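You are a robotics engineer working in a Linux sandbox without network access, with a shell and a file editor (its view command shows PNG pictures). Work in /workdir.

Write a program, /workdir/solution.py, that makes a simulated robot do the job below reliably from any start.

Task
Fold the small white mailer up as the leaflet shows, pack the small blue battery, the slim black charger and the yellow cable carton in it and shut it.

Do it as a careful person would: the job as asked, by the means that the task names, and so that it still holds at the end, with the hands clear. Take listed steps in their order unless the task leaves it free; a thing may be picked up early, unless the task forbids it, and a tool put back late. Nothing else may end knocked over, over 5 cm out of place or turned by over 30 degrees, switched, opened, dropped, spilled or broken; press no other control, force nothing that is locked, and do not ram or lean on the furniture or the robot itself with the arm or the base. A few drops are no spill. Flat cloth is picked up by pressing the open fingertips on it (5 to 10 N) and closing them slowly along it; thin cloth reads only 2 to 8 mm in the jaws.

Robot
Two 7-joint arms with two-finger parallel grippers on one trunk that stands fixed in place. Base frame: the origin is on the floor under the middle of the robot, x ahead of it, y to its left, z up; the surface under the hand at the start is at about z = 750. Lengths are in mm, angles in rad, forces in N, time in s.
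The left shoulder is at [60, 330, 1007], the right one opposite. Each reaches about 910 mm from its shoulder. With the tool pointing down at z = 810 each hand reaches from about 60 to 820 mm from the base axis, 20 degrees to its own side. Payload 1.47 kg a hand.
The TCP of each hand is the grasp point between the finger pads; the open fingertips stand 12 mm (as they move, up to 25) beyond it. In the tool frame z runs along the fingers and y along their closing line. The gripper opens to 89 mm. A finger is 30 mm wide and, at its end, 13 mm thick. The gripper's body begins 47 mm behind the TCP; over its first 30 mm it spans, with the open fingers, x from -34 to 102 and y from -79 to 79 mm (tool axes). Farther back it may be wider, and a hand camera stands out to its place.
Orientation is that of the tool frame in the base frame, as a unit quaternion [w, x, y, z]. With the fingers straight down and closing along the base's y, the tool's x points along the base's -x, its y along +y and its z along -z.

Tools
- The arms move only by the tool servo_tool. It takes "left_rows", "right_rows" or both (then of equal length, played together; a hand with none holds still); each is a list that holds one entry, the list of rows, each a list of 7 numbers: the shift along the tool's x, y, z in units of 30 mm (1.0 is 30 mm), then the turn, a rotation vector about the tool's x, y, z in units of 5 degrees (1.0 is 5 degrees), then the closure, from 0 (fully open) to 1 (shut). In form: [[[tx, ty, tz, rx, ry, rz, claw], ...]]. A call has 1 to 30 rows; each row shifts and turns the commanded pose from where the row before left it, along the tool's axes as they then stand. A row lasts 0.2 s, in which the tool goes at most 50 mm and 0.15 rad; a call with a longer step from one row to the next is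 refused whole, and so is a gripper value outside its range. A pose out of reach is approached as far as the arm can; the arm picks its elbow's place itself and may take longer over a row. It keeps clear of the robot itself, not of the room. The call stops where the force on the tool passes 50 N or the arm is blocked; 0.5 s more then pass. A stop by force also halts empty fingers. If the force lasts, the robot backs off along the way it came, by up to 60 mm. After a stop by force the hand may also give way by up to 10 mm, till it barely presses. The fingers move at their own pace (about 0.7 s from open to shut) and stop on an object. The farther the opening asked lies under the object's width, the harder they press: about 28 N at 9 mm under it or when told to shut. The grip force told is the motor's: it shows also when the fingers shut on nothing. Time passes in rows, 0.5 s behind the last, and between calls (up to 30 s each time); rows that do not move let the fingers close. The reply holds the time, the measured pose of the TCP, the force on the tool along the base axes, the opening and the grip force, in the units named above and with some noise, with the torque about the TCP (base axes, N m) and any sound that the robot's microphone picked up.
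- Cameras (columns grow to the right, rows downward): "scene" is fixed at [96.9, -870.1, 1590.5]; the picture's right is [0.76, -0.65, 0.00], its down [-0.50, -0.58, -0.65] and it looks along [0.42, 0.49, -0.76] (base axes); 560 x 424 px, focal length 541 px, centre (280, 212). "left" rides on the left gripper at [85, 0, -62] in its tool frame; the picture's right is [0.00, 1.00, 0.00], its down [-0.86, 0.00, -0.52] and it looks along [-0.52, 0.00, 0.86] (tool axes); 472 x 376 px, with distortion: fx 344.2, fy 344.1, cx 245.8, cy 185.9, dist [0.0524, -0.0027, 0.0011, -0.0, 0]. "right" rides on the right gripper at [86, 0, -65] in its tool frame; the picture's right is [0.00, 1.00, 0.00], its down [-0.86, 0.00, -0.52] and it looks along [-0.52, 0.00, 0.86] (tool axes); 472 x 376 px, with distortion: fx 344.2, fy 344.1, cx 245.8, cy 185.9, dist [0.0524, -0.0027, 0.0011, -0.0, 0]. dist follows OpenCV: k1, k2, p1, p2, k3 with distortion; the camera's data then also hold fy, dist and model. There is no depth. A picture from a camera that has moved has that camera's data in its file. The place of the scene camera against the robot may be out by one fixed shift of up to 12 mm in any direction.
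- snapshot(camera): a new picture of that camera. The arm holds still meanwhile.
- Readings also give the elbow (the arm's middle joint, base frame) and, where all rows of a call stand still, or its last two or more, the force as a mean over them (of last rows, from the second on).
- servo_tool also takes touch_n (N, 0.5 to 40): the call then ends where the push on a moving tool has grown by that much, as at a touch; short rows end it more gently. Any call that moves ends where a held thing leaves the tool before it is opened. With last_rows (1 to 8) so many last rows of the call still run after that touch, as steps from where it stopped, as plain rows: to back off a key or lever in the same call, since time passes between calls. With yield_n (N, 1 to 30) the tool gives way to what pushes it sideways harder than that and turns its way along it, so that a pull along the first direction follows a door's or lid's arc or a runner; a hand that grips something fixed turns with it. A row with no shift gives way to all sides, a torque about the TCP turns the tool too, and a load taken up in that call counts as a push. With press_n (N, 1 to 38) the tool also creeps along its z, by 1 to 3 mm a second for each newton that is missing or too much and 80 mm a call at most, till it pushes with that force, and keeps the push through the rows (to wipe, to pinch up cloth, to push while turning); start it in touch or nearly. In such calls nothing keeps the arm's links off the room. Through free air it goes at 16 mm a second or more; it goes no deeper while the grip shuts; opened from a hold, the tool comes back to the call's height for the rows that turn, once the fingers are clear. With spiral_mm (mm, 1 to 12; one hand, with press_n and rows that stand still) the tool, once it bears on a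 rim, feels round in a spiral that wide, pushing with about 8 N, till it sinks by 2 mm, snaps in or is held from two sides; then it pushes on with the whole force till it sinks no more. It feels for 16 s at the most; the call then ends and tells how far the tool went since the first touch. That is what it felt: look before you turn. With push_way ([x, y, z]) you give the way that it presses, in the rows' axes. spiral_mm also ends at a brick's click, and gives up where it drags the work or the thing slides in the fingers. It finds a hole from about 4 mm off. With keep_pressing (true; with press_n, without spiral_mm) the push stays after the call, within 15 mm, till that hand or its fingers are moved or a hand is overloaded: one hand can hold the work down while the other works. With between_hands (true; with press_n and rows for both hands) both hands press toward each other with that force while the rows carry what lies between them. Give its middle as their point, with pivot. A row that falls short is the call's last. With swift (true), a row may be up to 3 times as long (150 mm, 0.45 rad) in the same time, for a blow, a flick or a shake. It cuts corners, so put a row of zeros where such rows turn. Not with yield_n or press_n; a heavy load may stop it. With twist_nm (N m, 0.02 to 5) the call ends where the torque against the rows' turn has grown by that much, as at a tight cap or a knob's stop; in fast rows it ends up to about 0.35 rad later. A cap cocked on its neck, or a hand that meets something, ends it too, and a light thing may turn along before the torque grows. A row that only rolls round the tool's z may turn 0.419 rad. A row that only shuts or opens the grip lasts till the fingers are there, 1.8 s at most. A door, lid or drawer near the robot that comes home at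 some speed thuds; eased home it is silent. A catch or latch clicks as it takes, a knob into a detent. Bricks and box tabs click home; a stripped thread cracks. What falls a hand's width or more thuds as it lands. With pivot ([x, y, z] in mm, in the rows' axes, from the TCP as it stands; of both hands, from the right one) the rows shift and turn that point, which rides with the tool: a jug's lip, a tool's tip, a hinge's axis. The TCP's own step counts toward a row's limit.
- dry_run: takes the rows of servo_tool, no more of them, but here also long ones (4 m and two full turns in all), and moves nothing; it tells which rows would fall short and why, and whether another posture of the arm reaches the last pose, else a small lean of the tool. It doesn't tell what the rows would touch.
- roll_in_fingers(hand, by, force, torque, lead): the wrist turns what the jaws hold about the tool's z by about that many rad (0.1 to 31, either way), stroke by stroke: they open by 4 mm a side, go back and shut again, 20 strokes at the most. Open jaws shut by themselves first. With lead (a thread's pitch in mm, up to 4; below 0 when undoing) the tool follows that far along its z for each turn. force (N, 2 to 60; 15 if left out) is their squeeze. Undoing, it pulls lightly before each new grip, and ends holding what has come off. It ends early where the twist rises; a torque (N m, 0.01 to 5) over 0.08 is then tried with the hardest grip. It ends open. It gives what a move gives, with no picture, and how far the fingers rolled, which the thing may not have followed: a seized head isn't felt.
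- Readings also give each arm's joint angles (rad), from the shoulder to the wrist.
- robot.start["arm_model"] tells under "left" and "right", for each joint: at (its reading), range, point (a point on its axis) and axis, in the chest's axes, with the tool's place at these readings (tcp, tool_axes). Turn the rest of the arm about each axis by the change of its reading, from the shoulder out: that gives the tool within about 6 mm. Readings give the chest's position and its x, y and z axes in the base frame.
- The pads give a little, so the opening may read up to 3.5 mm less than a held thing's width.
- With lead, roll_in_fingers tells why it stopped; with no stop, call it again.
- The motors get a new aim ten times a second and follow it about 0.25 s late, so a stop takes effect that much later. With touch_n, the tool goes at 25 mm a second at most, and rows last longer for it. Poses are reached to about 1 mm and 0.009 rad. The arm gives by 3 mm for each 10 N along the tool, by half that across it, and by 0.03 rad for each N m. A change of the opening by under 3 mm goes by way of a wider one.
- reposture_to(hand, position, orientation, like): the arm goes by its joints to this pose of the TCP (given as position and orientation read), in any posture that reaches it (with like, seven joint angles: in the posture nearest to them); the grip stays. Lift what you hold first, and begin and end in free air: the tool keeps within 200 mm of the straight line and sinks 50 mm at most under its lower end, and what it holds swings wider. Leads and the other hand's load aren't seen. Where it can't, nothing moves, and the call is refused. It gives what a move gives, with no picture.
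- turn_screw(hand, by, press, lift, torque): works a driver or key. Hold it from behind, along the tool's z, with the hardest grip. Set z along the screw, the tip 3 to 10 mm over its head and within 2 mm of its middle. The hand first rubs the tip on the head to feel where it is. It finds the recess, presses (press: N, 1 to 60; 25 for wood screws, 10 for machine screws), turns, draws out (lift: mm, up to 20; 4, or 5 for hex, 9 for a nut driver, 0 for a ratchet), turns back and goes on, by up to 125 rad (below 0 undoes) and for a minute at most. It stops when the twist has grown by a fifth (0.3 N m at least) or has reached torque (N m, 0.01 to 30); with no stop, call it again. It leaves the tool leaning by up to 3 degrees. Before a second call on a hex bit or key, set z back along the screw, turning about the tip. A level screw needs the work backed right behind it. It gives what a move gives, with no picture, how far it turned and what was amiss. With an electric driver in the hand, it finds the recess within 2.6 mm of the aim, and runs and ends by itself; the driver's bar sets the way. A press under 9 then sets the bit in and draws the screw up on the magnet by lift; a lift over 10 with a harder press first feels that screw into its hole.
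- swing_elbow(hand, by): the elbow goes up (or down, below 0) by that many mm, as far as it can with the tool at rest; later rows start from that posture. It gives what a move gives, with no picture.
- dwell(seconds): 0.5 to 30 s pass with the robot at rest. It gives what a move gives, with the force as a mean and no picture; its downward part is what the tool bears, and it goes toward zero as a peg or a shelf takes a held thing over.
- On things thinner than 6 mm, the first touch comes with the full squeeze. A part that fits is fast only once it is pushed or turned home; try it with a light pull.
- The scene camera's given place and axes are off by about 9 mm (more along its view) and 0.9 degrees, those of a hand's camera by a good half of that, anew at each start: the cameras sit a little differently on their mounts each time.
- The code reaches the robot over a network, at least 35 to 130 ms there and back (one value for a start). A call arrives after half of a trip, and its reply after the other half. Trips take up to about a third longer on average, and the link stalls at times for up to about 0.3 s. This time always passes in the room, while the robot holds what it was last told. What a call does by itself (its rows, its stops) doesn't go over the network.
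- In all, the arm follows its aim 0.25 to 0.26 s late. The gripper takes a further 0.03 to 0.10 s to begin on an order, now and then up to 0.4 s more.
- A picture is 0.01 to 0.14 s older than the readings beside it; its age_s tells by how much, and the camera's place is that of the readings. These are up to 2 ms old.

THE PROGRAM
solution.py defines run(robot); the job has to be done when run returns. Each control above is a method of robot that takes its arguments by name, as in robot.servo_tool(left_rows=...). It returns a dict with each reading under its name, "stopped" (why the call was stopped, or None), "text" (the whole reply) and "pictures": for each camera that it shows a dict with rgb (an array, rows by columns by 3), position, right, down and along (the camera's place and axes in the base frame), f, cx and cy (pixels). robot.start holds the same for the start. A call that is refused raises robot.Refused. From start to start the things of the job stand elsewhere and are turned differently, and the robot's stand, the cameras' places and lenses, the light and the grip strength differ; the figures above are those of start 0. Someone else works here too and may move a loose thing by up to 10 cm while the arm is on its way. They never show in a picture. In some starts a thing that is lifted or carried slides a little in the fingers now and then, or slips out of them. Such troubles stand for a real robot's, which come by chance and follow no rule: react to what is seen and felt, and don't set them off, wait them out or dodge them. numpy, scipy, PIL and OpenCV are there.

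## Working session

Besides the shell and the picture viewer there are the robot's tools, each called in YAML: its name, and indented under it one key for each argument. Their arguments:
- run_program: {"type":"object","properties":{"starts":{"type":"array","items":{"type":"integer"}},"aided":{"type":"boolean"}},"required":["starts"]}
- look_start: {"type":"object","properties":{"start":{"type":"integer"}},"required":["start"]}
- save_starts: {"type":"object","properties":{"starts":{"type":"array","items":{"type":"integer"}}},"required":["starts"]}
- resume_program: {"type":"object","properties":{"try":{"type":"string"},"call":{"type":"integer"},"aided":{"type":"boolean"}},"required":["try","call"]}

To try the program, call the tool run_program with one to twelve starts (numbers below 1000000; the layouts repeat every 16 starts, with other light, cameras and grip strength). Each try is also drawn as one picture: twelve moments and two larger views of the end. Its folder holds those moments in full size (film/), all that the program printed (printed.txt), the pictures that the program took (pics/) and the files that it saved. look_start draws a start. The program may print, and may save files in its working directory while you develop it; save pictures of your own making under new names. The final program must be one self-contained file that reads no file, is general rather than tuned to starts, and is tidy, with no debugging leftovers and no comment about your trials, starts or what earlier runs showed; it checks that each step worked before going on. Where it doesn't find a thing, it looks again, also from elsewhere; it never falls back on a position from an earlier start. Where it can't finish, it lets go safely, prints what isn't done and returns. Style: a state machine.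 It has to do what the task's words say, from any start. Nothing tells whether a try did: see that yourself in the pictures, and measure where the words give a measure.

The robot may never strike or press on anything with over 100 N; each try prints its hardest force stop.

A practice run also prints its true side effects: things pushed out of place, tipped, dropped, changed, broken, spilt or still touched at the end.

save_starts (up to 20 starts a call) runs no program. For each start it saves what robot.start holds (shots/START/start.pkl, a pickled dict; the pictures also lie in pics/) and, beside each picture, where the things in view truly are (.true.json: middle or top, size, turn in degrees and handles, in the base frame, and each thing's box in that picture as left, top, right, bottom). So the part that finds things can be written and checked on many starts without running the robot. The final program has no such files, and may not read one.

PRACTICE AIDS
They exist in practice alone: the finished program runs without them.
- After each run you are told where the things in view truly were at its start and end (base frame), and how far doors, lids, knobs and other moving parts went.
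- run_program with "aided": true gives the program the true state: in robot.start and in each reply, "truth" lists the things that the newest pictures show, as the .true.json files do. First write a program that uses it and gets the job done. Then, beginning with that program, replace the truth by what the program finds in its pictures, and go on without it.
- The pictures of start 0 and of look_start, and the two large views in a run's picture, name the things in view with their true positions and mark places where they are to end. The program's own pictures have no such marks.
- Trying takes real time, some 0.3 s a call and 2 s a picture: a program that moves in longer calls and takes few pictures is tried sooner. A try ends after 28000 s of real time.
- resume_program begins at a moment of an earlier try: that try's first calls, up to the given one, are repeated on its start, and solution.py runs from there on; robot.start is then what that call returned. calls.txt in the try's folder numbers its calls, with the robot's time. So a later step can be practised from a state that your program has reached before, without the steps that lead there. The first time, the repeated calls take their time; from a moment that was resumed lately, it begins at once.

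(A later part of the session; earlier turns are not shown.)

```bash
cd /workdir; cat dev/s1.py; cat dev/r1.py
```

```text
CARD = 2.8
CREASE = 51.6        # front and back creases, from the middle of the floor
WALL = 62.7
TIP = (15., 8.3)     # half sizes of the shut fingertips

def corner(point, R, towards, rows=1):
    """Shut fingers with the edge of their tip that lies `towards` a direction at `point`."""
    return tip_at(point, R, off=(math.copysign(TIP[0], R[:, 0] @ towards), 0, 0), rows=rows)

class Job:
    def __init__(s, robot):
        s.b = Bot(robot); s.b.true_frame(); s.b.floor = 0
    def own(s, h, w): return mirrored(w, SIDE[h])
    def bear(s, h, F):
        d = 0.9 * s.b.give(h) @ (s.b.force(h) - F) * (not s.b.mock)
        return s.b.shifted(h, d, rows=max(2, math.ceil(np.linalg.norm(d) / 3.5)))
    def settle(s, h, F, n=2):
        for i in range(n): s.b.go({h: [s.bear(h, F * (0.75 if i == 0 and n > 1 else 1))]})
    def press(s, h, point, R, force, first=False):
        b = s.b; at = lambda z: corner(vec(*point, z), R, -Z)
        b.go({h: [at(14 if first else 6)]})
        if b.by(h, (0, 0, -24 if first else -9), step=2, touch_n=2.5) and not b.mock: raise RuntimeError('no touch')
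        b.say('touch', [h])
        s.settle(h, vec(0, 0, force))
    def lever(s, h, holder, edge, inward, radius, push, end, hold_force=0):
        """Pushes on a flat panel's edge and lifts it by friction about its crease."""
        b = s.b; R = b.aim(h).R
        b.go({h: [corner(edge - 4 * inward + 5 * Z, R, inward), corner(edge - 4 * inward - 0.6 * Z, R, inward, 2)]})
        for i in range(7):
            ways = {h: [b.shifted(h, inward * (3.5 if push > 10 else 2.5) + Z * (0.7 if b.force(h)[2] > 2.5 else 0.3 - b.tip(h)[2] if b.tip(h)[2] > 0.5 else 0), rows=2)]}
            if hold_force: ways[holder] = [s.bear(holder, hold_force * Z + inward * (3 - 0.4 * b.force(h) @ inward))]
            b.go(ways); b.say('push')
            if -b.force(h) @ inward > 0.7 * push or (b.mock and i == 0): break
        else: return 0.
        start = b.tip(h); angle = 0.; reach = radius - push / 1.6
        arc = lambda a: reach * (sind(a) * Z - cosd(a) * inward)
        for i in range(14):
            out = sind(angle) * Z - cosd(angle) * inward
            step = min(4 + 3.5 * i, 12, end + 2 - angle)
            b.go({h: [b.shifted(h, arc(angle + step) - arc(angle) - out * np.clip((push - b.force(h) @ out) / 2, -3, 4) * (not b.mock), rows=3)]})
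            d = b.tip(h) - start; now = heading((radius - d @ inward, d[2])); b.say(f'up {now:.0f}')
            if b.force(h) @ out < 0.25 * push and not b.mock: return angle
            angle = now
            if angle > end - 2: break
        return angle
    def front_wall(s, worker, lean_to):
        b = s.b; holder = OTHER[worker]; side = SIDE[worker]; m = lambda w: s.own(worker, w)
        RH = grip(lean_to, lean_to, 25); P = grip(90)
        b.fast({holder: [corner(vec(-8 * side, 24, 150) + 90 * flat(lean_to), RH, -Z), corner((-8 * side, 24, 25), RH, -Z)],
                worker: [m(corner((60, -150, 150), P, Y))]})
        b.go({worker: [m(corner((22, -120, 25), P, Y))]})
        s.press(holder, (-8 * side, 24), RH, 32, True); b.say('held')
        got = s.lever(worker, holder, vec(22 * side, -CREASE - WALL, 0), Y, WALL, 14, 50, 32)
        b.card['fw'] = 21
        P = grip(90, 270, 18)
        def at(a, r):
            wall = lambda a, r: vec(50, -CREASE - r * cosd(a) - 1.4 * sind(a), 1.4 + r * sind(a) - 1.4 * cosd(a))
            point = wall(a, r) if a > 72 else wall(a, WALL) + P[:, 2] * min(WALL - r, wall(a, WALL)[2] - 12)
            return m(corner(point, P, Y))
        first = at(21, 48)
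        b.go({worker: [b.shifted(worker, (0, -25, 12), rows=2), first._replace(p=first.p + vec(0, -16, 25)), first._replace(p=first.p + vec(0, -16, 0))]}); b.say('behind')
        path = [at(a, np.interp(a, (72, 130), (46, 55))) for a in np.linspace(21, 130, 14)]
        b.go({worker: path}); b.card['fw'] = 130; b.say('130')
        for dz in (-12, -6, -5, -5):
            b.by(worker, (0, 1, dz), rows=3); b.card['fw'] = 146; b.say('down')
            if b.force(worker)[2] > 19: break
        b.go({worker: [path[-1]._replace(rows=2), path[-4], path[-7], path[-9], path[-9]._replace(p=path[-9].p + vec(0, -10, 50))]}); b.card['fw'] = 78; b.say('rest')
        b.fast({holder: [b.shifted(holder, (0, 0, 30), rows=2), corner((-45 * side, 84, 25), RH, -Z)], worker: [b.shifted(worker, (0, 0, 20), rows=3), s.jaws(worker, 42, 95, -8)]})
        s.clamp(worker, 0)
        s.press(holder, (-45 * side, 84), RH, 25); b.say('back held')
        w = b.aim(worker); arc = lambda a: w._replace(p=w.p + 2 * CREASE * vec(0, 1 - cosd(a), sind(a)))
        b.go({worker: [arc(a) for a in np.linspace(5, 54, 9)] + [arc(54)]}); b.say('reverse')
        b.go({worker: [arc(a) for a in (45, 36, 28, 20)]}); b.say('eased')
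        b.go({holder: [b.shifted(holder, (0, 0, 20), rows=3), b.shifted(holder, vec(0, 0, 90) + 20 * flat(lean_to))], worker: [arc(20)._replace(rows=3), arc(0)._replace(rows=2)]}); b.card['bw'] = 22; b.say('let go')
    def jaws(s, h, width, up=0., v=0., out=0., tilt=0., z=30.):
        """Fingers astride the front wall, leaning outwards by `out` and forwards by `tilt`."""
        T = rot(X, tilt); R = T @ grip(180, 0, out)
        return s.own(h, tip_at(vec(0, -CREASE, 0) + T @ vec(40, v, z) + up * Z, R, claw_for(width)))
    def clamp(s, h, force=14, **stance):
        b = s.b; s.stance = stance; at = lambda *a: s.jaws(h, *a, **stance)
        b.go({h: [at(38, 60, -4), at(38, 0, -4)] + [at(w, 0, v) for w, v in ((26, -4), (16, -3), (8, -1), (0, 0), (0, 0), (0, 0))]})
        b.card['fw'] = 90 - stance.get('tilt', 0); b.say('pinched'); s.anchor = b.tip(h) * (1, 1, 0)
        if force:
            b.by(h, -force * b.give(h) @ Z, rows=4); s.follow(h); b.say('clamped')
    def unclamp(s, h):
        b = s.b; at = lambda *a: s.jaws(h, *a, **s.stance); s.follow(h); up = b.tip(h)[2] - s.stance.get('z', 30) + 1
        b.go({h: [at(0, up)._replace(rows=2)] + [at(w, up, v) for w, v in ((10, -1), (22, -3), (38, -4), (38, -4))] + [at(38, 70, -4)]}); b.say('released')
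    def park(s, h, claw=1.): return s.own(h, tip_at((230, -20, 170), grip(20), claw))
    def carry(s, worker, place):
        b = s.b; holder = OTHER[worker]; w = b.aim(worker); F0 = b.F
        b.o, b.F = vec(*place, b.o[2]), rot(Z, -90); turn = b.F.T @ F0; up = 75 * Z
        b.fast({holder: [b.shifted(holder, (0, 0, 60)), s.park(holder)]})
        b.go({worker: [b.shifted(worker, up, rows=4)]}); b.say('lifted')
        b.go({worker: [w._replace(p=turn @ w.p + up, R=turn @ w.R), w._replace(p=w.p + up, rows=2)]}, step=30)
        b.go({worker: [w._replace(rows=5)]}); b.say('carried')
    def shift(s, h, place, force=15):
        b = s.b; s.follow(h); w = b.aim(h); up = b.give(h) @ b.force(h) + 8 * Z
        b.go({h: [b.shifted(h, up, rows=2)]})
        b.o = vec(*place, b.o[2])
        b.go({h: [w._replace(p=w.p + up), w._replace(p=w.p + up - 8 * Z, rows=2)]}, step=30); b.say('shifted')
        s.settle(h, force * Z); s.follow(h); b.say('clamped')
    def follow(s, h):
        """Moves the box's frame along with the fingers that hold it."""
        b = s.b; d = b.tip(h) - s.anchor; b.o = b.o + b.F @ vec(d[0], d[1], 0)
    def back_wall(s, worker):
        b = s.b; holder = OTHER[worker]; m = lambda w: s.own(worker, w)
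        RH = s.own(holder, Way(Z, grip(0, 0, 25), 1, 1)).R; spot = (170 * SIDE[holder], 0)
        b.fast({holder: [corner((*spot, 25), RH, -Z)]})
        s.press(holder, spot, RH, 28)
        s.unclamp(worker)
        P = grip(90, 0, 15)
        def at(a, r, back=0.):
            wall = lambda r: vec(-10, CREASE + r * cosd(a) + 1.4 * sind(a) + back, 1.4 + r * sind(a) - 1.4 * cosd(a))
            return m(corner(wall(r) if a > 90 else wall(217) - (217 - r) * Z, P, -Y))
        first = at(22, 190, 22)
        b.fast({worker: [first._replace(p=vec(90 * SIDE[worker], 0, 170)), first._replace(p=first.p + 90 * Z)]})
        b.go({worker: [first]}); b.say('behind')
        up = [at(a, 190) for a in np.linspace(22, 118, 17)]
        down = [at(a, r) for a, r in ((124, 175), (128, 150), (131, 125), (132, 100), (132, 78), (132, 55))]
        b.go({worker: up}); b.card['bw'] = 118; b.say('118')
        b.go({worker: down}); b.card['bw'] = 132; b.say('132')
        for a in (143, 150, 156, 161, 165, 169, 173, 177):
            b.go({worker: [at(a, 56)._replace(rows=3)]}); b.card['bw'] = 150
            c = b.tip(worker); now = 180 - heading((CREASE - c[1] + TIP[0], c[2] - 5)); b.say(f'down {now:.0f}')
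            if b.force(worker)[2] > 27 or now > 157: break
        b.go({worker: [down[-1]._replace(rows=2)] + down[-2::-1] + [up[-1]]}); b.card['bw'] = 118
        b.go({worker: [at(a, 190) for a in (108, 98, 88, 78, 70)] + [at(70, 240)]}); b.card['bw'] = 77; b.say('rest')
        b.fast({worker: [m(tip_at((90, 20, 260), grip(45), 1.)), s.jaws(worker, 42, 130, -8, 7)]})
        s.clamp(worker, 15, 7)
        b.fast({holder: [b.shifted(holder, (0, 0, 25), rows=2), b.shifted(holder, (15 * SIDE[holder], 0, 60))]})
    def ears(s, h, stand):
        b = s.b; m = lambda w: s.own(h, w); n = 'lr'[h == 'right']
        for back, z, az, roll, lean in ((-1, 26, -3, -14, 65), (1, 26, -10, 0, 69)):
            R = grip(180 + az + roll, az, lean)
            def at(a, out=0., clear=0.):
                along = flat(-back * a); normal = flat(back * (90 - a)); r = np.interp(a, (50, 90), (38, 33)) if back > 0 else np.interp(a, (110, 160), (32, 24))
                half = TIP[0] * abs(R[:, 0] @ normal) + TIP[1] * abs(R[:, 1] @ normal)
                return m(tip_at(vec(84.7 + out, back * CREASE + max(0, back) * np.interp(a, (110, 150, 174), (0, 7, 12)), z) + r * along + (1.4 + half + clear) * normal, R))
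            b.fast({h: [m(tip_at((160, -70, 120), R))] * (back < 0) + [at(0, 34, 30)]})
            b.go({h: [at(0, 0, 28)]}); b.say('behind')
            name = n + 'fb'[back > 0] + 'e'
            for a0, a1 in ((0, 48), (60, 96), (108, 152), (158, 174)):
                b.go({h: [at(a) for a in np.linspace(a0, a1, 5)]}); b.card[name] = a1; b.say(f'ear {a1}')
            b.go({h: [at(a) for a in (155, 135, 115, 95, 85)] + [at(85, 48)]}); b.card[name] = 88; b.say('rest')
        if stand:
            at = lambda u, v: m(tip_at((u, v, 105), R))
            b.go({h: [at(165, 40), at(160, 125), at(112, 125), at(112, 95), at(112, 75), at(112, 55)._replace(rows=2)]}); b.card['bw'] = 92; b.say('stood')
            b.go({h: [at(112, 68)._replace(rows=2), at(112, 90), at(170, 90)]}); b.card['bw'] = 87; b.say('rest')
    def turned(s, h, point, R, rows=3):
        """The hand's pose without its load, turned about a point."""
        b = s.b; w = b.aim(h); p = w.p + b.give(h) @ b.force(h)
        return w._replace(p=point + R @ (p - point), R=R @ w.R, rows=rows)
    def raise_side(s, h, tilt):
        b = s.b; m = lambda w: s.own(h, w); n = 'lr'[h == 'right']; holder = OTHER[h]
        R = grip(170, -10, 56)
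        def at(u, z): return m(corner((u, -18, z), R, Z))
        def on(a, r): return at(*(vec(88.2, 1.4, 0) + r * flat(a) + 1.4 * flat(a - 90))[:2])
        down = s.turned(holder, Z, np.eye(3), 4); up = s.turned(holder, vec(88 * SIDE[holder], 0, -2), rot(Y, 10 * tilt * SIDE[holder]), 4)
        b.go({h: [at(190, 70), at(245, 55), at(245, 30)], holder: [down, up._replace(p=up.p + (1 if tilt else 42) * Z)]}); b.say('aloft')
        b.go({h: [at(198, 30)]}); b.say('under')
        b.go({h: [on(a, 112) for a in (17, 20, 23, 26, 29)], holder: [down._replace(rows=5)]}); b.card[n + 'ow'] = 29; b.say('lifted')
        s.settle(holder, 14 * Z, 1); s.follow(holder); b.say('held')
        for part in ((36, 44, 52), (60, 69, 77, 86, 94)):
            b.go({h: [on(a, np.interp(a, (30, 80), (112, 106))) for a in part]}); b.card[n + 'ow'] = part[-1] - 6; b.say('raised')
        b.expect(n + 'ow', 80, 100)
    def roll_over(s, h):
        b = s.b; m = lambda w: s.own(h, w); n = 'lr'[h == 'right']
        def jaws(u, z, lean, width, rows=1, camera=None):
            """The fingers with the edge of the inner pad at u, z."""
            R = grip(camera or np.interp(lean, (8, 24), (270, 252)), 0, lean)
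            return m(tip_at(vec(u, -12, z) - R[:, 1] * width / 2 * np.sign(-R[0, 1]), R, claw_for(width), rows=rows))
        b.go({h: [jaws(97, 99, 30, 0, 1, 175), jaws(99, 99, 12, 0, 1, 200), jaws(97, 99, 12, 0, 1, 255)]}); b.say('turned')
        b.go({h: [jaws(84, 99, 16, 0), jaws(72, 96, 21, 0), jaws(62, 89, 24, 0)] + [jaws(57, 83, 24, w) for w in (0, 12, 25, 38, 48, 48)]}); b.card[n + 'wt'] = 60; b.say('opened')
        for part, total in ((((51, 75, 23), (48, 66.5, 19)), 180), (((45, 56, 13), (43, 45, 8)), 210)):
            b.go({h: [jaws(*a, 48, 2) for a in part]}); b.card.update({n + 'wt': min(90, total - 90), n + 'iw': max(0, total - 180)}); b.say('over')
        b.go({h: [jaws(90.5 - w, z, lean, w, 2) for w, z, lean in ((45, 33, 4), (43, 21, 0), (41, 9, 0))]}); b.card[n + 'iw'] = 60; b.say('over')
        b.go({h: [jaws(min(90.5 - w, 84.8 - w / 2), z, 0, w) for w, z in ((34, 8), (27, 8), (20, 8), (13, 9), (6, 10), (0, 11), (0, 12), (0, 12))]}); b.card[n + 'iw'] = 90; b.say('squeezed')
    def seat(s, h):
        b = s.b; R = b.aim(h).R; at = lambda z: tip_at((84.8 * SIDE[h], -8, z), R)
        b.go({h: [at(90)._replace(rows=2), at(70)._replace(rows=2)]}); b.say('over')
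        for i in range(6):
            b.by(h, (0, 0, -4), rows=2); b.say('press')
            if b.force(h)[2] > 11 or b.mock: break
        b.by(h, (0, 0, 50), rows=3); b.say('up')
    def let_go(s, h, width=34, side=0):
        b = s.b; w = b.aim(h); tip = b.tip(h); at = lambda width, up: tip_at(tip + side * max(0, width - 26) / 2 - up * w.R[:, 2], w.R, claw_for(width))
        b.go({h: [at(14, 1), at(26, 1), at(width, 1), at(width, 1)]}); b.say('opened')
        b.go({h: [at(width, 30), at(width, 66)]}); b.say('clear')
    def pick(s, h, name, height):
        b = s.b; t = b.truth[name]; width = t['size'][0]; at = b.F.T @ (vec(*t['centre'][:2], 750) - b.o)
        usual = 270 - 45 * SIDE[h]; camera = usual + wrap(2 * (t['yaw'] + 90 - heading(b.F[:, 0]) - usual)) / 2
        R = grip(camera, camera, 10); way = lambda z, w, claw=None: tip_at(at + z * Z, R, claw_for(w))._replace(claw=claw or claw_for(w))
        s.lane = [tip_at((u * SIDE[h], v, 110), grip(270 - 20 * SIDE[h], 270, 10))._replace(claw=None) for u, v in ((150, -30), (215, -10), (215, 110))]
        b.go({h: s.lane + [way(110, width + 26), way(40, width + 26)]}, step=48, turn=0.14)
        b.go({h: [way(height, width + 26)._replace(rows=2), way(height, width, 1.)._replace(rows=3), way(height, width, 1.)]}); b.say('gripped')
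        b.go({h: [way(110, width, 1.)]}); b.say('lifted')
        return width
    def put(s, h, width, u, z, push=0.):
        b = s.b; R = grip(270, 270, 10); way = lambda z, w, claw=None, u=u: tip_at((u, 3, z), R, claw_for(w))._replace(claw=claw or claw_for(w))
        b.go({h: s.lane[::-1] + [way(105, width, 1.)]}, step=48, turn=0.14); b.say('over')
        b.go({h: [way(70, width, 1.), way(z + 10, width, 1.), way(z, width, 1.)._replace(rows=2)]}); b.say('down')
        ways = [way(z, width + 8)._replace(rows=4), way(28, width + 8)._replace(rows=2)]
        if push:
            inner = u - push * (width / 2 + 17); last = push * (73 - width - TIP[1])
            ways += [way(28, 0, u=inner)._replace(rows=3), way(12, 0, u=inner)._replace(rows=2), way(12, 0, u=last)._replace(rows=5), way(14, 0, u=last - 6 * push)]
        b.go({h: ways + [ways[-1]._replace(p=ways[-1].p - 80 * R[:, 2] , rows=2)]}); b.say('put')
    def wing(s, h):
        b = s.b; m = lambda w: s.own(h, w); name = 'lr'[h == 'right'] + 'lw'; R = grip(170, -10, 69)
        def at(a, out=0., clear=0.):
            along = flat(-a); normal = flat(90 - a)
            half = TIP[0] * abs(R[:, 0] @ normal) + TIP[1] * abs(R[:, 1] @ normal)
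            return m(tip_at(vec(77.3 + out, np.interp(a, (0, 70, 110, 150, 174), (56, 50, 54, 62, 68)), 100) + 36 * along + (1.4 + half + clear) * normal, R))
        b.go({h: [m(tip_at((170, -20, 125), R)), at(0, 50, 28)]}, step=48, turn=0.14)
        b.go({h: [at(0, 0, 26)]}); b.say('behind')
        for a0, a1 in ((0, 48), (60, 96), (108, 152), (158, 174)):
            b.go({h: [at(a) for a in np.linspace(a0, a1, 5)]}); b.card[name] = a1; b.say(f'wing {a1}')
        b.go({h: [at(a) for a in (155, 135, 115, 95, 85)] + [at(85, 48)]}); b.card[name] = 88; b.say('rest')
    def lean_on(s, h, force=22):
        b = s.b; R = grip(175, -5, 82); at = lambda u, z, rows=1: s.own(h, corner((u, 0, z), R, -Z, rows))
        b.go({h: [at(120, 90), at(85.5, 76), at(85.5, 66, 2)]}); b.say('on top')
        s.settle(h, force * Z); b.say('leaning')
    def lid_point(s, lid, flap, along, hinge=55.):
        """A point on the middle plane of the lid (along < 0) or the flap, from their crease."""
        way = lambda a: vec(0, -sind(a), cosd(a))
        return vec(0, hinge, 64) + 99.6 * way(lid) + along * way(lid + flap * (along > 0))
    def flap(s, h):
        b = s.b; m = lambda w: s.own(h, w)
        def at(lid, flap, width=0., u=44):
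            return m(tip_at(s.lid_point(lid, flap, 34) + u * X, rot(X, lid + flap) @ grip(0, 0, 90), claw_for(width)))
        b.go({h: [m(tip_at((190, 0, 200), grip(90, 0, 45))), at(0, 0, 60, 150), at(0, 0, 60, 100)]}, step=48, turn=0.14)
        b.go({h: [at(0, 0, 60)] + [at(0, 0, w) for w in (40, 20, 0, 0, 0)]}); b.say('pinched')
        for f0, f1 in ((7, 49), (56, 92)):
            b.go({h: [at(0, f) for f in np.linspace(f0, f1, 7)]}); b.card['tf'] = f1; b.say(f'flap {f1}')
        for l0, l1 in ((4, 16), (20, 32), (38, 68)):
            b.go({h: [at(l, np.interp(l, (0, 45), (92, 47))) for l in np.linspace(l0, l1, 4 + 2 * (l1 > 50))]}); b.card.update(l=l1, tf=np.interp(l1, (0, 45), (92, 47))); b.say(f'lid {l1}')
        b.go({h: [at(l, 47) for l in (60, 52, 44, 38)] + [at(38, 47, w) for w in (12, 24, 24)] + [at(38, 47, 24, 110)]}); b.card.update(l=35); b.say('let go')
    def shut(s, h):
        b = s.b; u = 0
        def vee(lid, flap, r=35., back=28., lift=0., rows=2):
            front = s.lid_point(lid, flap, r) + rot(X, lid + flap) @ (1.4 * Y); rear = s.lid_point(lid, flap, -back) + rot(X, lid) @ (1.4 * Y)
            d = rear - front; lean = max(0., heading(d[1:])); R = rot(X, lean) @ grip(90 + 90 * SIDE[h]); width = np.linalg.norm(d)
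            return tip_at(front + rot(X, lean) @ Y * width / 2 + u * X + lift * Z, R, claw_for(width), rows=rows)
        b.go({h: [vee(25, 45, lift=60)._replace(p=vee(25, 45, lift=60).p + 130 * SIDE[h] * X), vee(25, 45, lift=20)]}, step=48, turn=0.14); b.say('above')
        for part in (((35, 55), (42, 70)), ((47, 85), (51, 98)), ((55, 108),), ((60, 110, 32),), ((65, 108, 27),)):
            b.go({h: [vee(*a) for a in part]}); b.card.update(l=part[-1][0], tf=part[-1][1]); b.say(f'vee {part[-1]}')
        def rear(lid, lean, width, back=28., rows=2):
            R = rot(X, lean) @ grip(90 + 90 * SIDE[h]); point = s.lid_point(lid, 0, -back) + rot(X, lid) @ (1.4 * Y)
            return tip_at(point - rot(X, lean) @ Y * width / 2 + u * X, R, claw_for(width), rows=rows)
        b.go({h: [rear(67, 18, 40), rear(69, 0, 44), rear(70, -15, 44)]}); b.card.update(l=70, tf=100); b.say('upright')
        b.go({h: [rear(70, -22, w, rows=1) for w in (30, 15, 0, 0)]}); b.say('shut fingers')
        for lid in (76, 82, 87, 91, 94, 97):
            b.go({h: [rear(lid, min(0, lid - 90), 0, 22)]}); b.card.update(l=min(90, lid), tf=90); b.say(f'lid {lid}')
            if b.force(h)[2] > 12: break
        b.by(h, (0, 0, 60), rows=4); b.say('up')
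def run(robot):
    j = Job(robot); b = j.b; R_, L_ = 'right', 'left'
    try:
        b.frame(391, 42); b.card.update(fw=86, bw=88, **{n + k: 90 for n in 'lr' for k in ('ow', 'wt', 'iw', 'fe', 'be')})
        if b.mock: b.fast({R_: [tip_at((79, -11, 26), grip(270), claw_for(23))], L_: [j.own(L_, tip_at((49, -55, 15), rot(X, 4) @ grip(0, 0, 7)))]})
        else: b.true_frame()
        b.say('start')
        for name, c, y, z in (('small blue battery',[651,280,759],-34,[55,71,19]),('slim black charger',[575,-246,758],107,[36,56,16]),('yellow cable carton',[587,-321,758],-111,[40,75,16])):
            b.truth.setdefault(name, dict(name=name, centre=c, yaw=y, size=z))
        b.go({R_: [tip_at((90.5 - w / 2, -12, z), grip(270), claw_for(w), rows=2) for w, z in ((34, 27), (43, 27), (43, 21), (41, 9))]}); b.say('low')
        b.go({R_: [tip_at((84.8 - max(0, w - 11.4) / 2, -12, z), grip(270), claw_for(w)) for w, z in ((34, 8), (27, 8), (20, 8), (13, 9), (6, 10), (0, 11), (0, 12), (0, 12))]}); b.say('squeezed')
        if b.last['right_width'] > 12 and not b.mock: raise RuntimeError('not squeezed')
        j.let_go(R_, 30, -X); j.seat(R_)
        b.go({L_: [b.shifted(L_, b.give(L_) @ b.force(L_), 1., 2), b.shifted(L_, b.give(L_) @ b.force(L_), 0.6, 3), b.shifted(L_, (0, 0, 90), 0.6)]})
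        b.go({L_: [j.own(L_, tip_at((200, -20, 200), grip(0)))]}); b.fast({L_: [j.own(L_, tip_at((200, 60, 200), grip(250)))]})
        if not b.mock: b.true_frame()
        b.say('folded'); b.expect('rwt', 80, 100); b.expect('lwt', 80, 100)
        j.put(R_, j.pick(R_, 'slim black charger', 5), -24, 8.5, -1)
        j.put(R_, j.pick(R_, 'yellow cable carton', 5), 22, 8.5, 1)
        b.go({R_: [tip_at((200, -40, 150), grip(200))]}, turn=0.14)
        j.put(L_, j.pick(L_, 'small blue battery', 10), -2, 22.5); b.snap(L_)
        log([(t['name'], b.F.T @ (vec(*t['centre']) - b.o), t['yaw']) for t in b.truth.values() if 'mailer' not in t['name']])
        b.go({L_: [j.own(L_, tip_at((200, -40, 150), grip(200)))]}, turn=0.14)
        if not b.mock: b.true_frame()
        j.clamp(R_, tilt=5); j.shift(R_, (391, -50)); j.wing(L_); j.unclamp(R_)
        b.go({R_: [tip_at((170, -60, 130), grip(175, 0, 30))], L_: [j.own(L_, tip_at((150, -60, 130), grip(180, 0, 20)))]}, turn=0.14)
        j.clamp(L_, tilt=5); j.shift(L_, (391, 20)); j.wing(R_); j.lean_on(R_); j.unclamp(L_)
        b.go({L_: [j.own(L_, tip_at((150, -50, 170), grip(180, 0, 30)))]})
        j.flap(L_); j.shut(L_)
        b.by(R_, (30, 0, 50), rows=4); b.say('end'); b.snap(L_); b.say('end')
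    except (RuntimeError, AssertionError) as e: log('ABORT', e)
```

View /workdir/runs/057_start8/film.png

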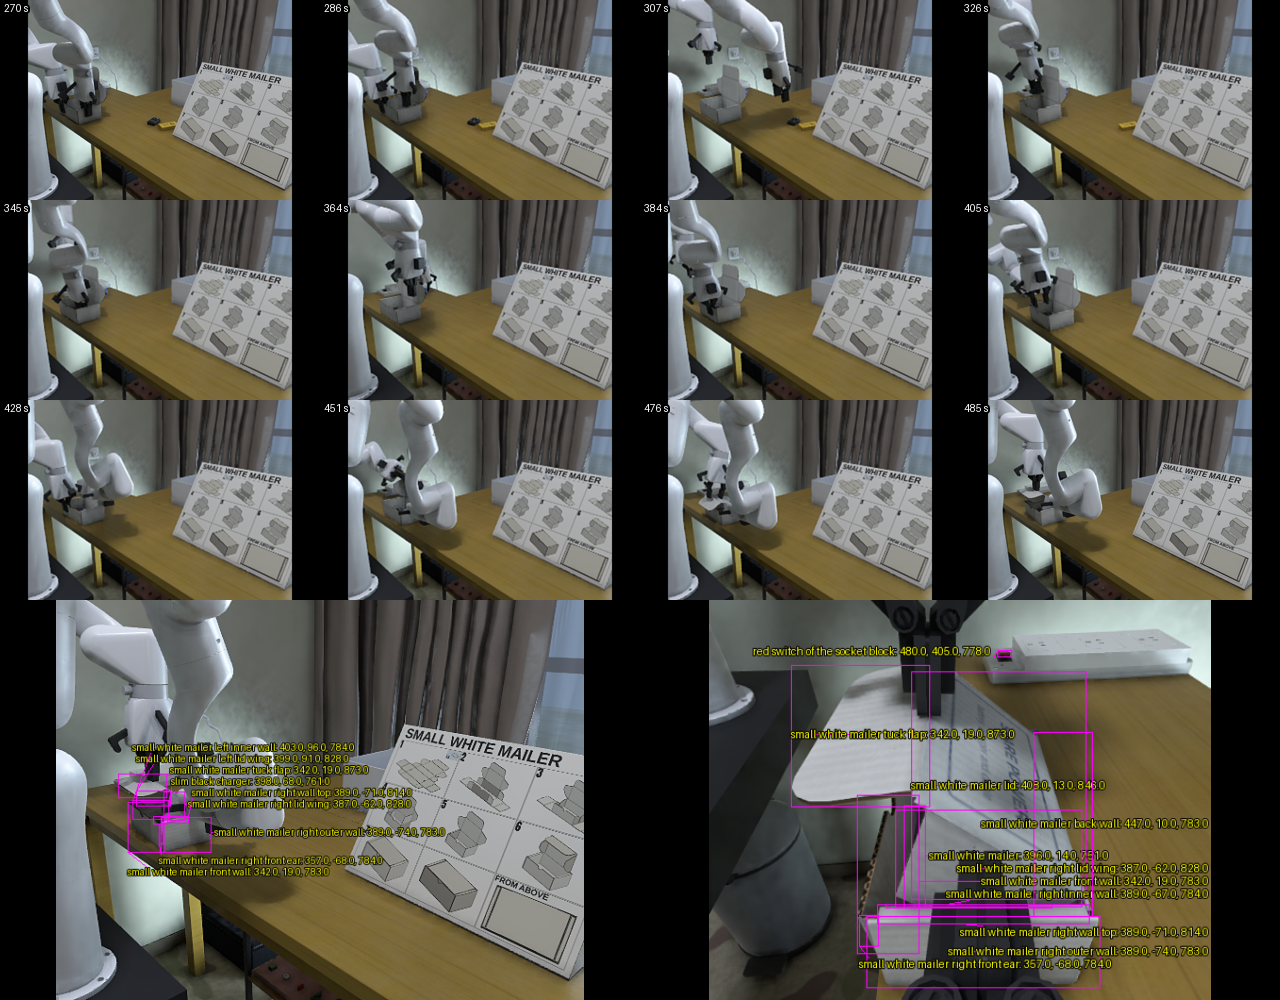

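```bash
cd /workdir; sed -E 's/ (l|r)(fe|be|ow|iw|wt)=(88|89|90|91|92)//g' runs/057_start8/log.txt | tail -45 | cut -c1-230; tail -50 runs/057_start8/calls.txt | cut -c1-100; cat dev/geo.py
```

```text
[49] shifted t=386.3 l: (-291.0 -44.5 147.7) F(0.0 -1.2 0.0) w0.0 r: (41.6 -53.0 28.8) F(-1.2 -0.6 1.3) w3.0 fw=85 riw=85 rwt=94 bw=87 l=-1 liw=86 lwt=93 M=[-2.  1.  2.] y-91 t0
[51] clamped t=388.3 l: (-290.8 -46.0 147.8) F(0.2 -0.1 0.0) w0.0 r: (42.0 -54.6 28.8) F(3.4 -0.9 17.1) w2.9 fw=85 riw=85 rwt=94 bw=87 l=-1 liw=86 lwt=93 M=[-2. -0.  2.] y-91 t0
   swing left [ -43.  363. 1285.]
[55] behind t=394.3 l: (-115.0 91.9 101.6) F(-0.9 -1.3 -0.2) w0.0 r: (41.7 -54.7 28.7) F(1.1 -0.6 15.3) w2.9 llw=1 fw=84 riw=85 rwt=94 lwt=93 bw=87 liw=86 M=[-2. -0.  2.] y-91 t0
[56] wing 48 t=395.9 l: (-111.4 32.4 100.4) F(-2.5 1.7 0.0) w0.0 r: (41.7 -55.0 28.7) F(1.3 -1.7 16.4) w2.9 llw=34 fw=86 riw=85 rwt=94 lwt=93 liw=86 bw=91 M=[-2. -1.  3.] y-91 t2
[57] wing 96 t=397.5 l: (-82.3 14.5 100.5) F(-1.7 0.7 0.5) w0.0 r: (41.7 -54.8 28.7) F(1.1 -0.6 16.6) w2.9 llw=98 fw=87 lwt=93 riw=85 rwt=94 liw=86 l=4 M=[-2. -1.  3.] y-91 t2
[58] wing 152 t=399.1 l: (-49.4 34.5 99.8) F(-0.7 -1.4 1.4) w0.0 r: (41.8 -54.3 28.7) F(1.0 -0.5 16.9) w2.9 llw=155 fw=84 lwt=93 riw=85 rwt=94 l=-4 liw=86 M=[-1. -0.  1.] y-91 t0
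[59] wing 174 t=400.7 l: (-42.4 52.3 99.4) F(-1.9 -4.4 0.7) w0.0 r: (41.3 -53.7 28.5) F(1.0 0.7 16.1) w2.9 llw=172 fw=84 lwt=93 l=-8 riw=86 rwt=93 liw=86 bw=84 M=[0. 2. 1.] y-92 t0
[60] rest t=402.9 l: (-136.6 18.7 101.9) F(-0.6 0.7 0.6) w0.0 r: (41.2 -54.1 28.4) F(1.5 1.2 15.0) w2.9 fw=84 riw=87 rwt=93 llw=90 lwt=93 liw=86 bw=84 M=[-1.  1.  2.] y-92 t0
[61] released t=405.1 l: (-135.4 18.3 101.8) F(-0.3 -0.4 0.9) w0.0 r: (39.1 -59.0 97.5) F(0.5 1.1 0.6) w38.1 llw=90 lwt=93 rwt=93 fw=84 liw=86 riw=87 l=-1 M=[-0.  0.  1.] y-92 t0
[63] pinched t=410.8 l: (-38.7 -53.5 31.4) F(0.1 -0.6 0.3) w2.9 r: (173.2 -60.5 129.3) F(0.0 0.1 0.4) w0.0 fw=85 lwt=93 liw=86 bw=84 llw=90 riw=87 rwt=93 l=-1 M=[-1.  1.  2.] y-91 t0
[64] clamped t=412.2 l: (-38.7 -53.5 31.3) F(0.1 -1.6 15.5) w2.9 r: (173.1 -60.5 129.4) F(0.0 -0.1 -0.6) w0.0 fw=85 lwt=93 liw=86 bw=84 llw=90 riw=87 rwt=93 l=-1 M=[-1.  1.  2.] y-91 t0
[66] shifted t=414.9 l: (-37.8 -54.2 31.9) F(0.3 0.4 -1.2) w2.9 r: (242.2 -57.4 129.3) F(0.2 0.8 0.0) w0.0 fw=84 lwt=93 liw=86 bw=84 llw=90 riw=87 rwt=93 l=-1 M=[0. 0. 2.] y-91 t0
[68] clamped t=416.9 l: (-38.7 -53.5 31.2) F(-1.8 -0.8 15.3) w2.9 r: (241.2 -56.5 129.4) F(0.7 0.4 0.4) w0.0 fw=84 lwt=93 liw=87 bw=84 llw=90 riw=87 rwt=93 l=-1 M=[-1.  1.  2.] y-91 t0
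   swing right [ -60. -354. 1277.]
[71] behind t=421.5 l: (-38.6 -53.5 31.0) F(-1.5 -1.5 14.3) w2.9 r: (113.5 92.2 98.5) F(0.2 -0.1 -0.2) w0.0 fw=84 lwt=93 liw=87 rwt=93 bw=84 llw=90 riw=87 M=[-1.  1.  2.] y-91 t0
[72] wing 48 t=423.2 l: (-38.6 -53.9 30.9) F(-2.1 -1.5 14.8) w3.2 r: (109.9 34.4 99.5) F(1.9 1.2 0.6) w0.0 rlw=33 fw=86 rwt=93 lwt=93 liw=87 riw=87 llw=90 M=[-1.  1.  3.] y-91 t2
[73] wing 96 t=424.8 l: (-38.6 -53.9 30.9) F(-0.9 -1.5 13.4) w3.2 r: (81.3 17.5 101.5) F(2.5 1.1 -0.7) w0.0 rlw=94 fw=88 rwt=93 lwt=93 liw=87 riw=87 llw=90 M=[-1.  1.  4.] y-91 t3
[74] wing 152 t=426.4 l: (-38.6 -53.2 30.9) F(0.2 0.2 11.5) w3.2 r: (49.7 37.7 100.3) F(1.4 -1.3 0.2) w0.0 rlw=157 fw=84 lwt=93 liw=87 l=-4 riw=87 M=[-2.  2.  1.] y-90 t0
[75] wing 174 t=428.0 l: (-38.8 -52.6 30.8) F(-1.2 -0.3 15.2) w3.2 r: (42.2 52.8 99.3) F(1.8 -5.3 2.2) w0.0 rlw=172 fw=84 l=-7 lwt=93 liw=87 riw=87 bw=84 M=[-2.  3.  1.] y-90 t0
[76] rest t=430.1 l: (-38.7 -52.8 30.7) F(-1.2 -0.4 14.3) w3.2 r: (138.0 19.2 100.3) F(0.5 0.1 -1.1) w0.0 fw=84 liw=87 rlw=90 riw=87 bw=84 M=[-2.  2.  2.] y-90 t0
[77] on top t=431.9 l: (-38.8 -53.0 30.6) F(-2.4 0.4 14.7) w3.2 r: (81.0 0.5 81.2) F(1.1 -0.2 -0.3) w0.0 fw=84 riw=87 rlw=90 liw=87 bw=84 M=[-2.  2.  1.] y-90 t0
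[79] leaning t=434.3 l: (-38.7 -53.0 30.3) F(-0.0 0.7 10.2) w3.2 r: (82.4 -1.0 80.7) F(1.9 -2.2 21.7) w0.0 fw=84 riw=87 rlw=90 liw=87 bw=84 M=[-1.  2.  1.] y-91 t0
[80] released t=437.3 l: (-41.7 -58.2 97.8) F(-0.2 -0.0 0.6) w38.2 r: (82.1 -1.3 80.4) F(0.1 -0.6 22.6) w0.0 riw=87 rlw=90 fw=84 llw=90 liw=87 M=[-2.  1.  1.] y-91 t0
[83] pinched t=447.2 l: (-44.8 57.4 195.8) F(1.0 1.1 0.3) w2.6 r: (82.0 -1.2 80.4) F(0.3 -0.4 21.5) w0.0 riw=87 rlw=90 tf=-1 llw=90 l=6 fw=84 bw=84 M=[-2.  1.  1.] y-91 t0
[84] flap 49 t=450.8 l: (-43.3 30.6 186.0) F(-2.1 -0.7 0.0) w3.4 r: (82.0 -1.1 80.4) F(-0.4 -1.4 20.9) w0.0 rlw=90 riw=87 tf=46 llw=90 l=7 fw=84 bw=85 M=[-2.  2.  2.] y-91 t0
[85] flap 92 t=453.0 l: (-44.3 21.7 162.5) F(-5.5 -2.8 4.9) w3.4 r: (81.8 -1.0 80.4) F(0.9 -1.1 21.5) w0.0 llw=90 rlw=90 riw=87 tf=89 l=8 fw=84 liw=87 M=[-1.  2.  1.] y-91 t0
[86] lid 16 t=454.5 l: (-44.2 -6.7 159.0) F(-0.8 1.1 3.4) w3.4 r: (81.9 -1.1 80.4) F(0.5 0.0 21.4) w0.0 rlw=90 riw=87 llw=90 tf=76 l=15 liw=87 M=[-1.  2.  1.] y-91 t0
[87] lid 32 t=455.9 l: (-44.1 -33.5 146.8) F(-0.1 0.2 4.4) w2.8 r: (81.9 -1.1 80.4) F(1.1 -1.0 21.9) w0.0 rlw=90 riw=87 llw=90 tf=59 l=32 liw=87 M=[-1.  2.  1.] y-91 t0
[88] lid 68 t=457.8 l: (-44.3 -68.3 97.1) F(-3.8 -4.2 40.7) w3.3 r: (81.8 -2.7 81.4) F(1.2 -3.0 25.3) w0.0 rlw=90 riw=87 tf=49 llw=90 fw=86 liw=87 M=[-1.  2.  3.] y-91 t1
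[89] let go t=461.3 l: (-107.1 -42.2 145.9) F(-0.3 -0.5 -0.5) w23.8 r: (82.2 -1.0 80.4) F(1.1 -1.3 24.6) w0.0 rlw=90 riw=87 llw=90 l=31 fw=84 M=[-1.  2.  1.] y-91 t0
[90] above t=466.8 l: (0.1 8.9 187.6) F(0.2 0.2 -0.1) w59.0 r: (82.3 -1.0 80.4) F(0.2 -1.4 21.9) w0.0 rlw=90 riw=87 tf=44 l=31 fw=84 bw=90 llw=90 M=[-1.  2.  1.] y-91 t0
[91] vee (42, 70) t=468.3 l: (-1.9 -16.4 125.7) F(0.9 -2.7 1.4) w53.2 r: (82.3 -1.0 80.5) F(0.1 -1.1 23.8) w0.0 rlw=90 tf=57 riw=87 l=48 llw=90 fw=84 bw=90 M=[-1.  2.  1.] y-91 t0
[92] vee (51, 98) t=469.7 l: (-2.3 -20.3 103.8) F(0.5 -3.8 2.7) w44.7 r: (82.3 -1.0 80.5) F(0.1 -1.3 23.2) w0.0 rlw=90 tf=82 l=63 riw=87 fw=84 llw=90 bw=86 M=[-1.  2.  1.] y-91 t0
[93] vee (55, 108) t=470.7 l: (-2.5 -20.6 97.7) F(-2.2 -7.1 6.4) w41.0 r: (83.1 0.4 80.4) F(-0.0 1.9 22.5) w0.0 tf=88 rlw=90 riw=87 l=66 fw=84 llw=90 M=[-0.  7.  1.] y-93 t0
[94] vee (60, 110, 32) t=471.7 l: (-2.3 -22.1 95.3) F(-7.4 -8.6 15.5) w42.4 r: (83.1 0.4 80.3) F(1.5 0.9 21.9) w0.0 tf=89 rlw=90 riw=87 l=66 fw=85 llw=90 M=[-0.  7.  1.] y-93 t0
[95] vee (65, 108, 27) t=472.7 l: (-2.2 -22.3 96.0) F(-9.0 -6.0 21.5) w40.0 r: (83.1 0.4 80.4) F(1.6 1.6 22.5) w0.0 tf=88 rlw=90 riw=87 l=66 fw=84 llw=90 M=[-0.  7.  1.] y-93 t0
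[96] upright t=476.4 l: (-3.0 -31.1 94.1) F(0.3 -0.2 1.8) w43.8 r: (82.8 0.5 80.3) F(0.1 0.1 22.2) w0.0 rlw=90 tf=49 l=75 riw=87 fw=84 llw=90 M=[-0.  7.  1.] y-93 t0
[97] shut fingers t=478.1 l: (-2.2 -9.8 88.6) F(0.2 -0.3 0.7) w0.0 r: (82.8 0.4 80.4) F(0.5 0.6 22.2) w0.0 l=70 rlw=90 riw=87 tf=49 fw=84 llw=90 bw=91 M=[-0.  7.  1.] y-93 t0
[98] lid 76 t=479.1 l: (-1.9 -18.1 84.0) F(-1.1 0.1 2.1) w0.0 r: (82.8 0.4 80.3) F(-0.2 2.2 21.3) w0.0 l=76 rlw=90 riw=87 tf=49 fw=84 llw=90 bw=91 M=[-0.  7.  1.] y-93 t0
[99] lid 82 t=480.1 l: (-1.8 -18.7 78.3) F(-2.0 1.3 5.7) w0.0 r: (82.8 0.4 80.3) F(-0.1 1.1 22.4) w0.0 l=80 rlw=90 riw=87 tf=49 fw=84 llw=90 bw=91 M=[-0.  7.  1.] y-93 t0
[100] lid 87 t=481.1 l: (-1.8 -18.5 77.3) F(-5.2 -2.5 18.0) w0.0 r: (82.8 0.4 80.3) F(1.2 2.4 21.4) w0.0 l=80 rlw=90 riw=87 tf=49 fw=84 llw=90 bw=91 M=[-0.  7.  1.] y-93 t0
[101] up t=483.2 l: (0.3 -20.9 128.6) F(0.4 0.0 0.2) w0.0 r: (82.7 0.4 80.4) F(0.5 0.6 22.2) w0.0 rlw=90 tf=49 riw=87 l=50 llw=90 fw=84 bw=91 M=[-0.  7.  1.] y-93 t0
[102] end t=484.7 l: (0.2 -21.0 128.8) F(-0.7 -0.9 1.2) w0.0 r: (114.6 -4.6 119.4) F(-0.2 0.6 -0.1) w0.0 tf=49 l=49 rlw=90 riw=87 llw=90 fw=84 bw=91 M=[5. 6. 1.] y-95 t0
[103] end t=484.7 l: (0.2 -21.0 128.8) F(-0.7 -0.9 1.2) w0.0 r: (114.6 -4.6 119.4) F(-0.2 0.6 -0.1) w0.0 tf=49 l=49 rlw=90 riw=87 llw=90 fw=84 bw=91 M=[5. 6. 1.] y-95 t0
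227 393.3 s servo_tool
228 394.3 s servo_tool
229 395.9 s servo_tool
230 397.5 s servo_tool
231 399.1 s servo_tool
232 400.7 s servo_tool
233 402.9 s servo_tool
234 405.1 s servo_tool
235 407.2 s servo_tool
236 410.8 s servo_tool
237 412.2 s servo_tool
238 413.2 s servo_tool
239 414.9 s servo_tool
240 415.9 s servo_tool
241 416.9 s servo_tool
242 418.2 s swing_elbow
243 420.5 s servo_tool
244 421.5 s servo_tool
245 423.2 s servo_tool
246 424.8 s servo_tool
247 426.4 s servo_tool
248 428.0 s servo_tool
249 430.1 s servo_tool
250 431.9 s servo_tool
251 433.3 s servo_tool
252 434.3 s servo_tool
253 437.3 s servo_tool
254 438.9 s servo_tool
255 445.2 s servo_tool
256 447.2 s servo_tool
257 450.8 s servo_tool
258 453.0 s servo_tool
259 454.5 s servo_tool
260 455.9 s servo_tool
261 457.8 s servo_tool
262 461.3 s servo_tool
263 466.8 s servo_tool
264 468.3 s servo_tool
265 469.7 s servo_tool
266 470.7 s servo_tool
267 471.7 s servo_tool
268 472.7 s servo_tool
269 476.4 s servo_tool
270 478.1 s servo_tool
271 479.1 s servo_tool
272 480.1 s servo_tool
273 481.1 s servo_tool
274 483.2 s servo_tool
275 484.7 s servo_tool
276 484.7 s snapshot
import numpy as np, cv2, pickle, math
from scipy.spatial.transform import Rotation as Rot
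X,Y,Z=np.eye(3)
def V(*a): return np.array(a,float)
def unit(v): v=np.asarray(v,float); return v/np.linalg.norm(v)
def rot(axis,deg): return Rot.from_rotvec(unit(axis)*math.radians(deg)).as_matrix()
def sind(a): return math.sin(math.radians(a))
def cosd(a): return math.cos(math.radians(a))
def tipz(claw): return float(np.interp(claw,[0,.125,.25,.375,.5,.625,.75,.875,1],[12.1,16.4,19.6,22.0,23.8,24.9,25.4,25.2,24.4]))
def hold(cam,lean_to=0,lean=0):
    """camera azimuth cam (deg from +u, ccw), hand leaning by lean towards azimuth lean_to"""
    x=V(cosd(cam),sind(cam),0); R=np.column_stack([x,np.cross(-Z,x),-Z])
    return rot(V(-sind(lean_to),cosd(lean_to),0),lean)@R
def at(point,R,claw=1.,off=(0,0,0)): return (V(*point)-R@(V(*off)+V(0,0,tipz(claw))),R,claw)
H=1.4
def panels():
    P={}
    P['base']=(None,None,None,[(-88.2,-51.6),(88.2,-51.6),(88.2,51.6),(-88.2,51.6)])
    P['fw']=('base',(0,-51.6),-X,[(-84.7,-51.6),(84.7,-51.6),(84.7,-114.4),(10.5,-114.4),(7,-106.5),(0,-104),(-7,-106.5),(-10.5,-114.4),(-84.7,-114.4)])
    P['bw']=('base',(0,51.6),X,[(-84.7,51.6),(84.7,51.6),(84.7,114.4),(-84.7,114.4)])
    P['l']=('bw',(0,114.4),X,[(-77.3,114.4),(77.3,114.4),(77.3,214),(-77.3,214)])
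    P['tf']=('l',(0,214),X,[(-72,214),(72,214),(72,250),(69,260),(62,266.5),(52,269),(-52,269),(-62,266.5),(-69,260),(-72,250)])
    for s,n in((1,'r'),(-1,'l')):
        m=lambda pts:[(s*a,b) for a,b in pts]
        P[n+'ow']=('base',(s*88.2,0),-s*Y,m([(88.2,-52),(151.3,-52),(151.3,52),(88.2,52)]))
        P[n+'wt']=(n+'ow',(s*151.3,0),-s*Y,m([(151.3,-48.5),(158.1,-48.5),(158.1,48.5),(151.3,48.5)]))
        P[n+'iw']=(n+'wt',(s*158.1,0),-s*Y,m([(158.1,-48.2),(217.7,-45.3),(217.7,-9),(221,-9),(221,9),(217.7,9),(217.7,45.3),(158.1,48.2)]))
        ear=[(84.7,54.3),(130,54.3),(132.5,57),(132.5,95.5),(107.5,110.3),(84.7,111.3)]
        P[n+'fe']=('fw',(s*84.7,0),-s*Y,m([(a,-b) for a,b in ear]))
        P[n+'be']=('bw',(s*84.7,0),-s*Y,m(ear))
        P[n+'lw']=('l',(s*77.3,0),-s*Y,m([(77.3,116.5),(88,118),(100,124),(112,134),(122,146),(130.5,159),(130.5,186.5),(77.3,205)]))
    return P
PAN=panels()
def frames(ang):
    T={}
    for n,(par,piv,ax,_) in PAN.items():
        if par is None: T[n]=(np.eye(3),np.zeros(3)); continue
        R0,t0=T[par]; R=rot(ax,ang.get(n,0)); c=V(*piv,H)
        T[n]=(R0@R,R0@(c-R@c)+t0)
    return T
def _samples(poly,d=4):
    p=np.array(poly,float); out=[]
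    for a,b in zip(p,np.roll(p,-1,0)):
        n=max(1,int(np.linalg.norm(b-a)/2.5)); out+= [a+(b-a)*k/n for k in range(n)]
    for x in np.arange(p[:,0].min(),p[:,0].max(),d):
        for y in np.arange(p[:,1].min(),p[:,1].max(),d):
            if cv2.pointPolygonTest(p.astype('f4'),(x,y),False)>0: out.append((x,y))
    o=np.array(out); return np.c_[o,np.full(len(o),H)]
SAM={n:_samples(v[3]) for n,v in PAN.items()}
def boxes(claw):
    w=44.45*(1-claw); t=tipz(claw); B=[]
    def add(n,lo,hi,R=np.eye(3),o=np.zeros(3)):
        lo,hi=np.minimum(lo,hi),np.maximum(lo,hi); B.append((n,o+R@(lo+hi)/2,R,(hi-lo)/2))
    for s in(1,-1):
        add('pad%+d'%s,V(-15,s*w,t-42),V(15,s*(w+8.3),t))
        add('back%+d'%s,V(-8,s*w,t-44),V(8,s*(w+13),t-8))
        add('link',V(-9,s*(w+2),t-72),V(9,s*(w+19),t-40))
        add('heel',V(-7,-8,-30),V(7,8,6),rot(X,s*38),V(0,s*(w+11),t-44))
        add('knuckle',V(-8,s*52,-92),V(8,s*80,-45))
    add('body',V(-34,-52,-150),V(34,52,-47))
    add('xbox',V(-56,-20,-135),V(-34,20,-80))
    C=np.column_stack([[0.856,0,0.517],[0,1,0],[-0.517,0,0.856]])
    add('cam',V(-16,-16,-30),V(16,16,2),C,V(85,0,-63))
    add('arm',V(-6,-8,-45),V(6,8,45),rot(Y,48),V(65,0,-112))
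    add('wrist',V(-45,-45,-290),V(45,45,-150))
    return B
def sdf(P,pose):
    p,R,claw=pose[:3]; L=(P-p)@R; out={}
    for n,c,S,h in boxes(claw):
        q=np.abs((L-c)@S)-h; d=np.linalg.norm(np.maximum(q,0),axis=1)+np.minimum(q.max(1),0)
        out[n]=min(out.get(n,1e9),d.min())
    return out
_g=np.array([(a,b,c) for a in np.linspace(-1,1,7) for b in np.linspace(-1,1,7) for c in np.linspace(-1,1,7) if max(abs(a),abs(b),abs(c))>.99])
def points(pose):
    p,R,claw=pose[:3]; return {n+str(i):(c+(_g*h)@S.T)@R.T+p for i,(n,c,S,h) in enumerate(boxes(claw))}
def handhand(a,b): return min(min(sdf(np.vstack(list(points(a).values())),b).values()),min(sdf(np.vstack(list(points(b).values())),a).values()))
def near(pose,ang,lim=12):
    T=frames(ang); out=[]
    for n,(R,t) in T.items():
        for k,d in sdf(SAM[n]@R.T+t,pose).items():
            if d-H<lim: out.append((round(d-H,1),n,k))
    for k,P in points(pose).items():
        if P[:,2].min()<lim: out.append((round(P[:,2].min(),1),'table',k))
    return sorted(out)
def show(out): return ' '.join(f'{n}/{k}:{d:.0f}' for d,n,k in out)
# ---- arm
AM=pickle.load(open('/workdir/shots/0/start.pkl','rb'))['arm_model']
def fk(h,q):
    m=AM[h]; R=np.eye(3); t=np.zeros(3); ax=[];pt=[]
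    for i in range(7):
        a,c=V(*m['axis'][i]),V(*m['point'][i]); ax.append(R@a); pt.append(R@c+t+V(0,0,1007))
        S=Rot.from_rotvec(unit(a)*(q[i]-m['at'][i])).as_matrix(); t=t+R@(c-S@c); R=R@S
    return R@V(*m['tcp'])+t+V(0,0,1007),R@np.array(m['tool_axes']).T,np.array(ax),np.array(pt)
def ik(h,p,R,q0,it=80,free7=True):
    q=np.array(q0,float); rg=np.array(AM[h]['range'])
    for _ in range(it):
        a,S,ax,pt=fk(h,q); e=np.r_[(p-a)/300,Rot.from_matrix(R@S.T).as_rotvec()]
        J=np.r_[np.cross(ax,a-pt).T/300,ax.T]; Ji=J.T@np.linalg.inv(J@J.T+1e-3*np.eye(6))
        g=np.zeros(7); g[2]=-0.2*q[2]
        d=Ji@e+(np.eye(7)-np.linalg.pinv(J)@J)@g; q+=d*min(1,0.3/max(abs(d).max(),1e-9))
        q[:6]=np.clip(q[:6],rg[:6,0],rg[:6,1])
    a,S,_,_=fk(h,q); q[6]=(q[6]+np.pi)%(2*np.pi)-np.pi
    return q,np.linalg.norm(p-a)+300*np.linalg.norm(Rot.from_matrix(R@S.T).as_rotvec())
Q0=[0.5,0,0,2.0,0,1.2,0]
def reach(h,pose,xb=450,yb=30,yaw=-90):
    F=rot(Z,yaw); return ik(h,V(xb,yb,750)+F@pose[0],F@pose[1],Q0)
def draw(ang,poses,az=-60,el=25,size=420,sc=1.1,c0=(0,0,90)):
    d=V(cosd(el)*cosd(az),cosd(el)*sind(az),sind(el)); r=unit(np.cross(Z,d)); up=np.cross(d,r)
    im=np.full((size,size,3),(150,120,70),np.uint8); zb=np.full((size,size),-1e9); yy,xx=np.mgrid[:size,:size]
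    def face(P,col):
        P=P-V(*c0); q=np.c_[size/2+sc*P@r,size/2-sc*P@up]; z=P@d
        A=np.c_[q,np.ones(len(q))]; k,_,rk,_=np.linalg.lstsq(A,z,rcond=None)
        m=np.zeros((size,size),'u1'); cv2.fillPoly(m,[np.round(q).astype('i4')],1); cv2.polylines(m,[np.round(q).astype('i4')],True,2)
        zz=np.clip(k[0]*xx+k[1]*yy+k[2],z.min(),z.max()); v=(m>0)&(zz>zb-0.3); zb[v]=zz[v]
        im[v&(m==1)]=col; im[v&(m==2)]=np.array(col)*0.5
    for n,(R,t) in frames(ang).items():
        P=np.c_[np.array(PAN[n][3]),np.full(len(PAN[n][3]),H)]@R.T+t; face(P,np.full(3,190+60*abs(R[:,2]@unit((.3,-.5,.8)))))
    for j,pose in enumerate(poses):
        p,R,claw=pose[:3]
        for n,c,S,h in boxes(claw):
            for a in range(3):
                for s in(1,-1):
                    P=np.array([np.roll([s,i,k],a) for i,k in((-1,-1),(-1,1),(1,1),(1,-1))])*h
                    face((P@S.T+c)@R.T+p,np.array([(90,120,220),(220,100,90)][j%2])*(0.6+0.13*a))
    return im
def save(n,ims,cols=4):
    ims=list(ims); ims+=[ims[0]*0]*(-len(ims)%cols)
    cv2.imwrite('/workdir/pics/'+n+'.png',np.vstack([np.hstack(ims[i:i+cols]) for i in range(0,len(ims),cols)])[:,:,::-1])
```

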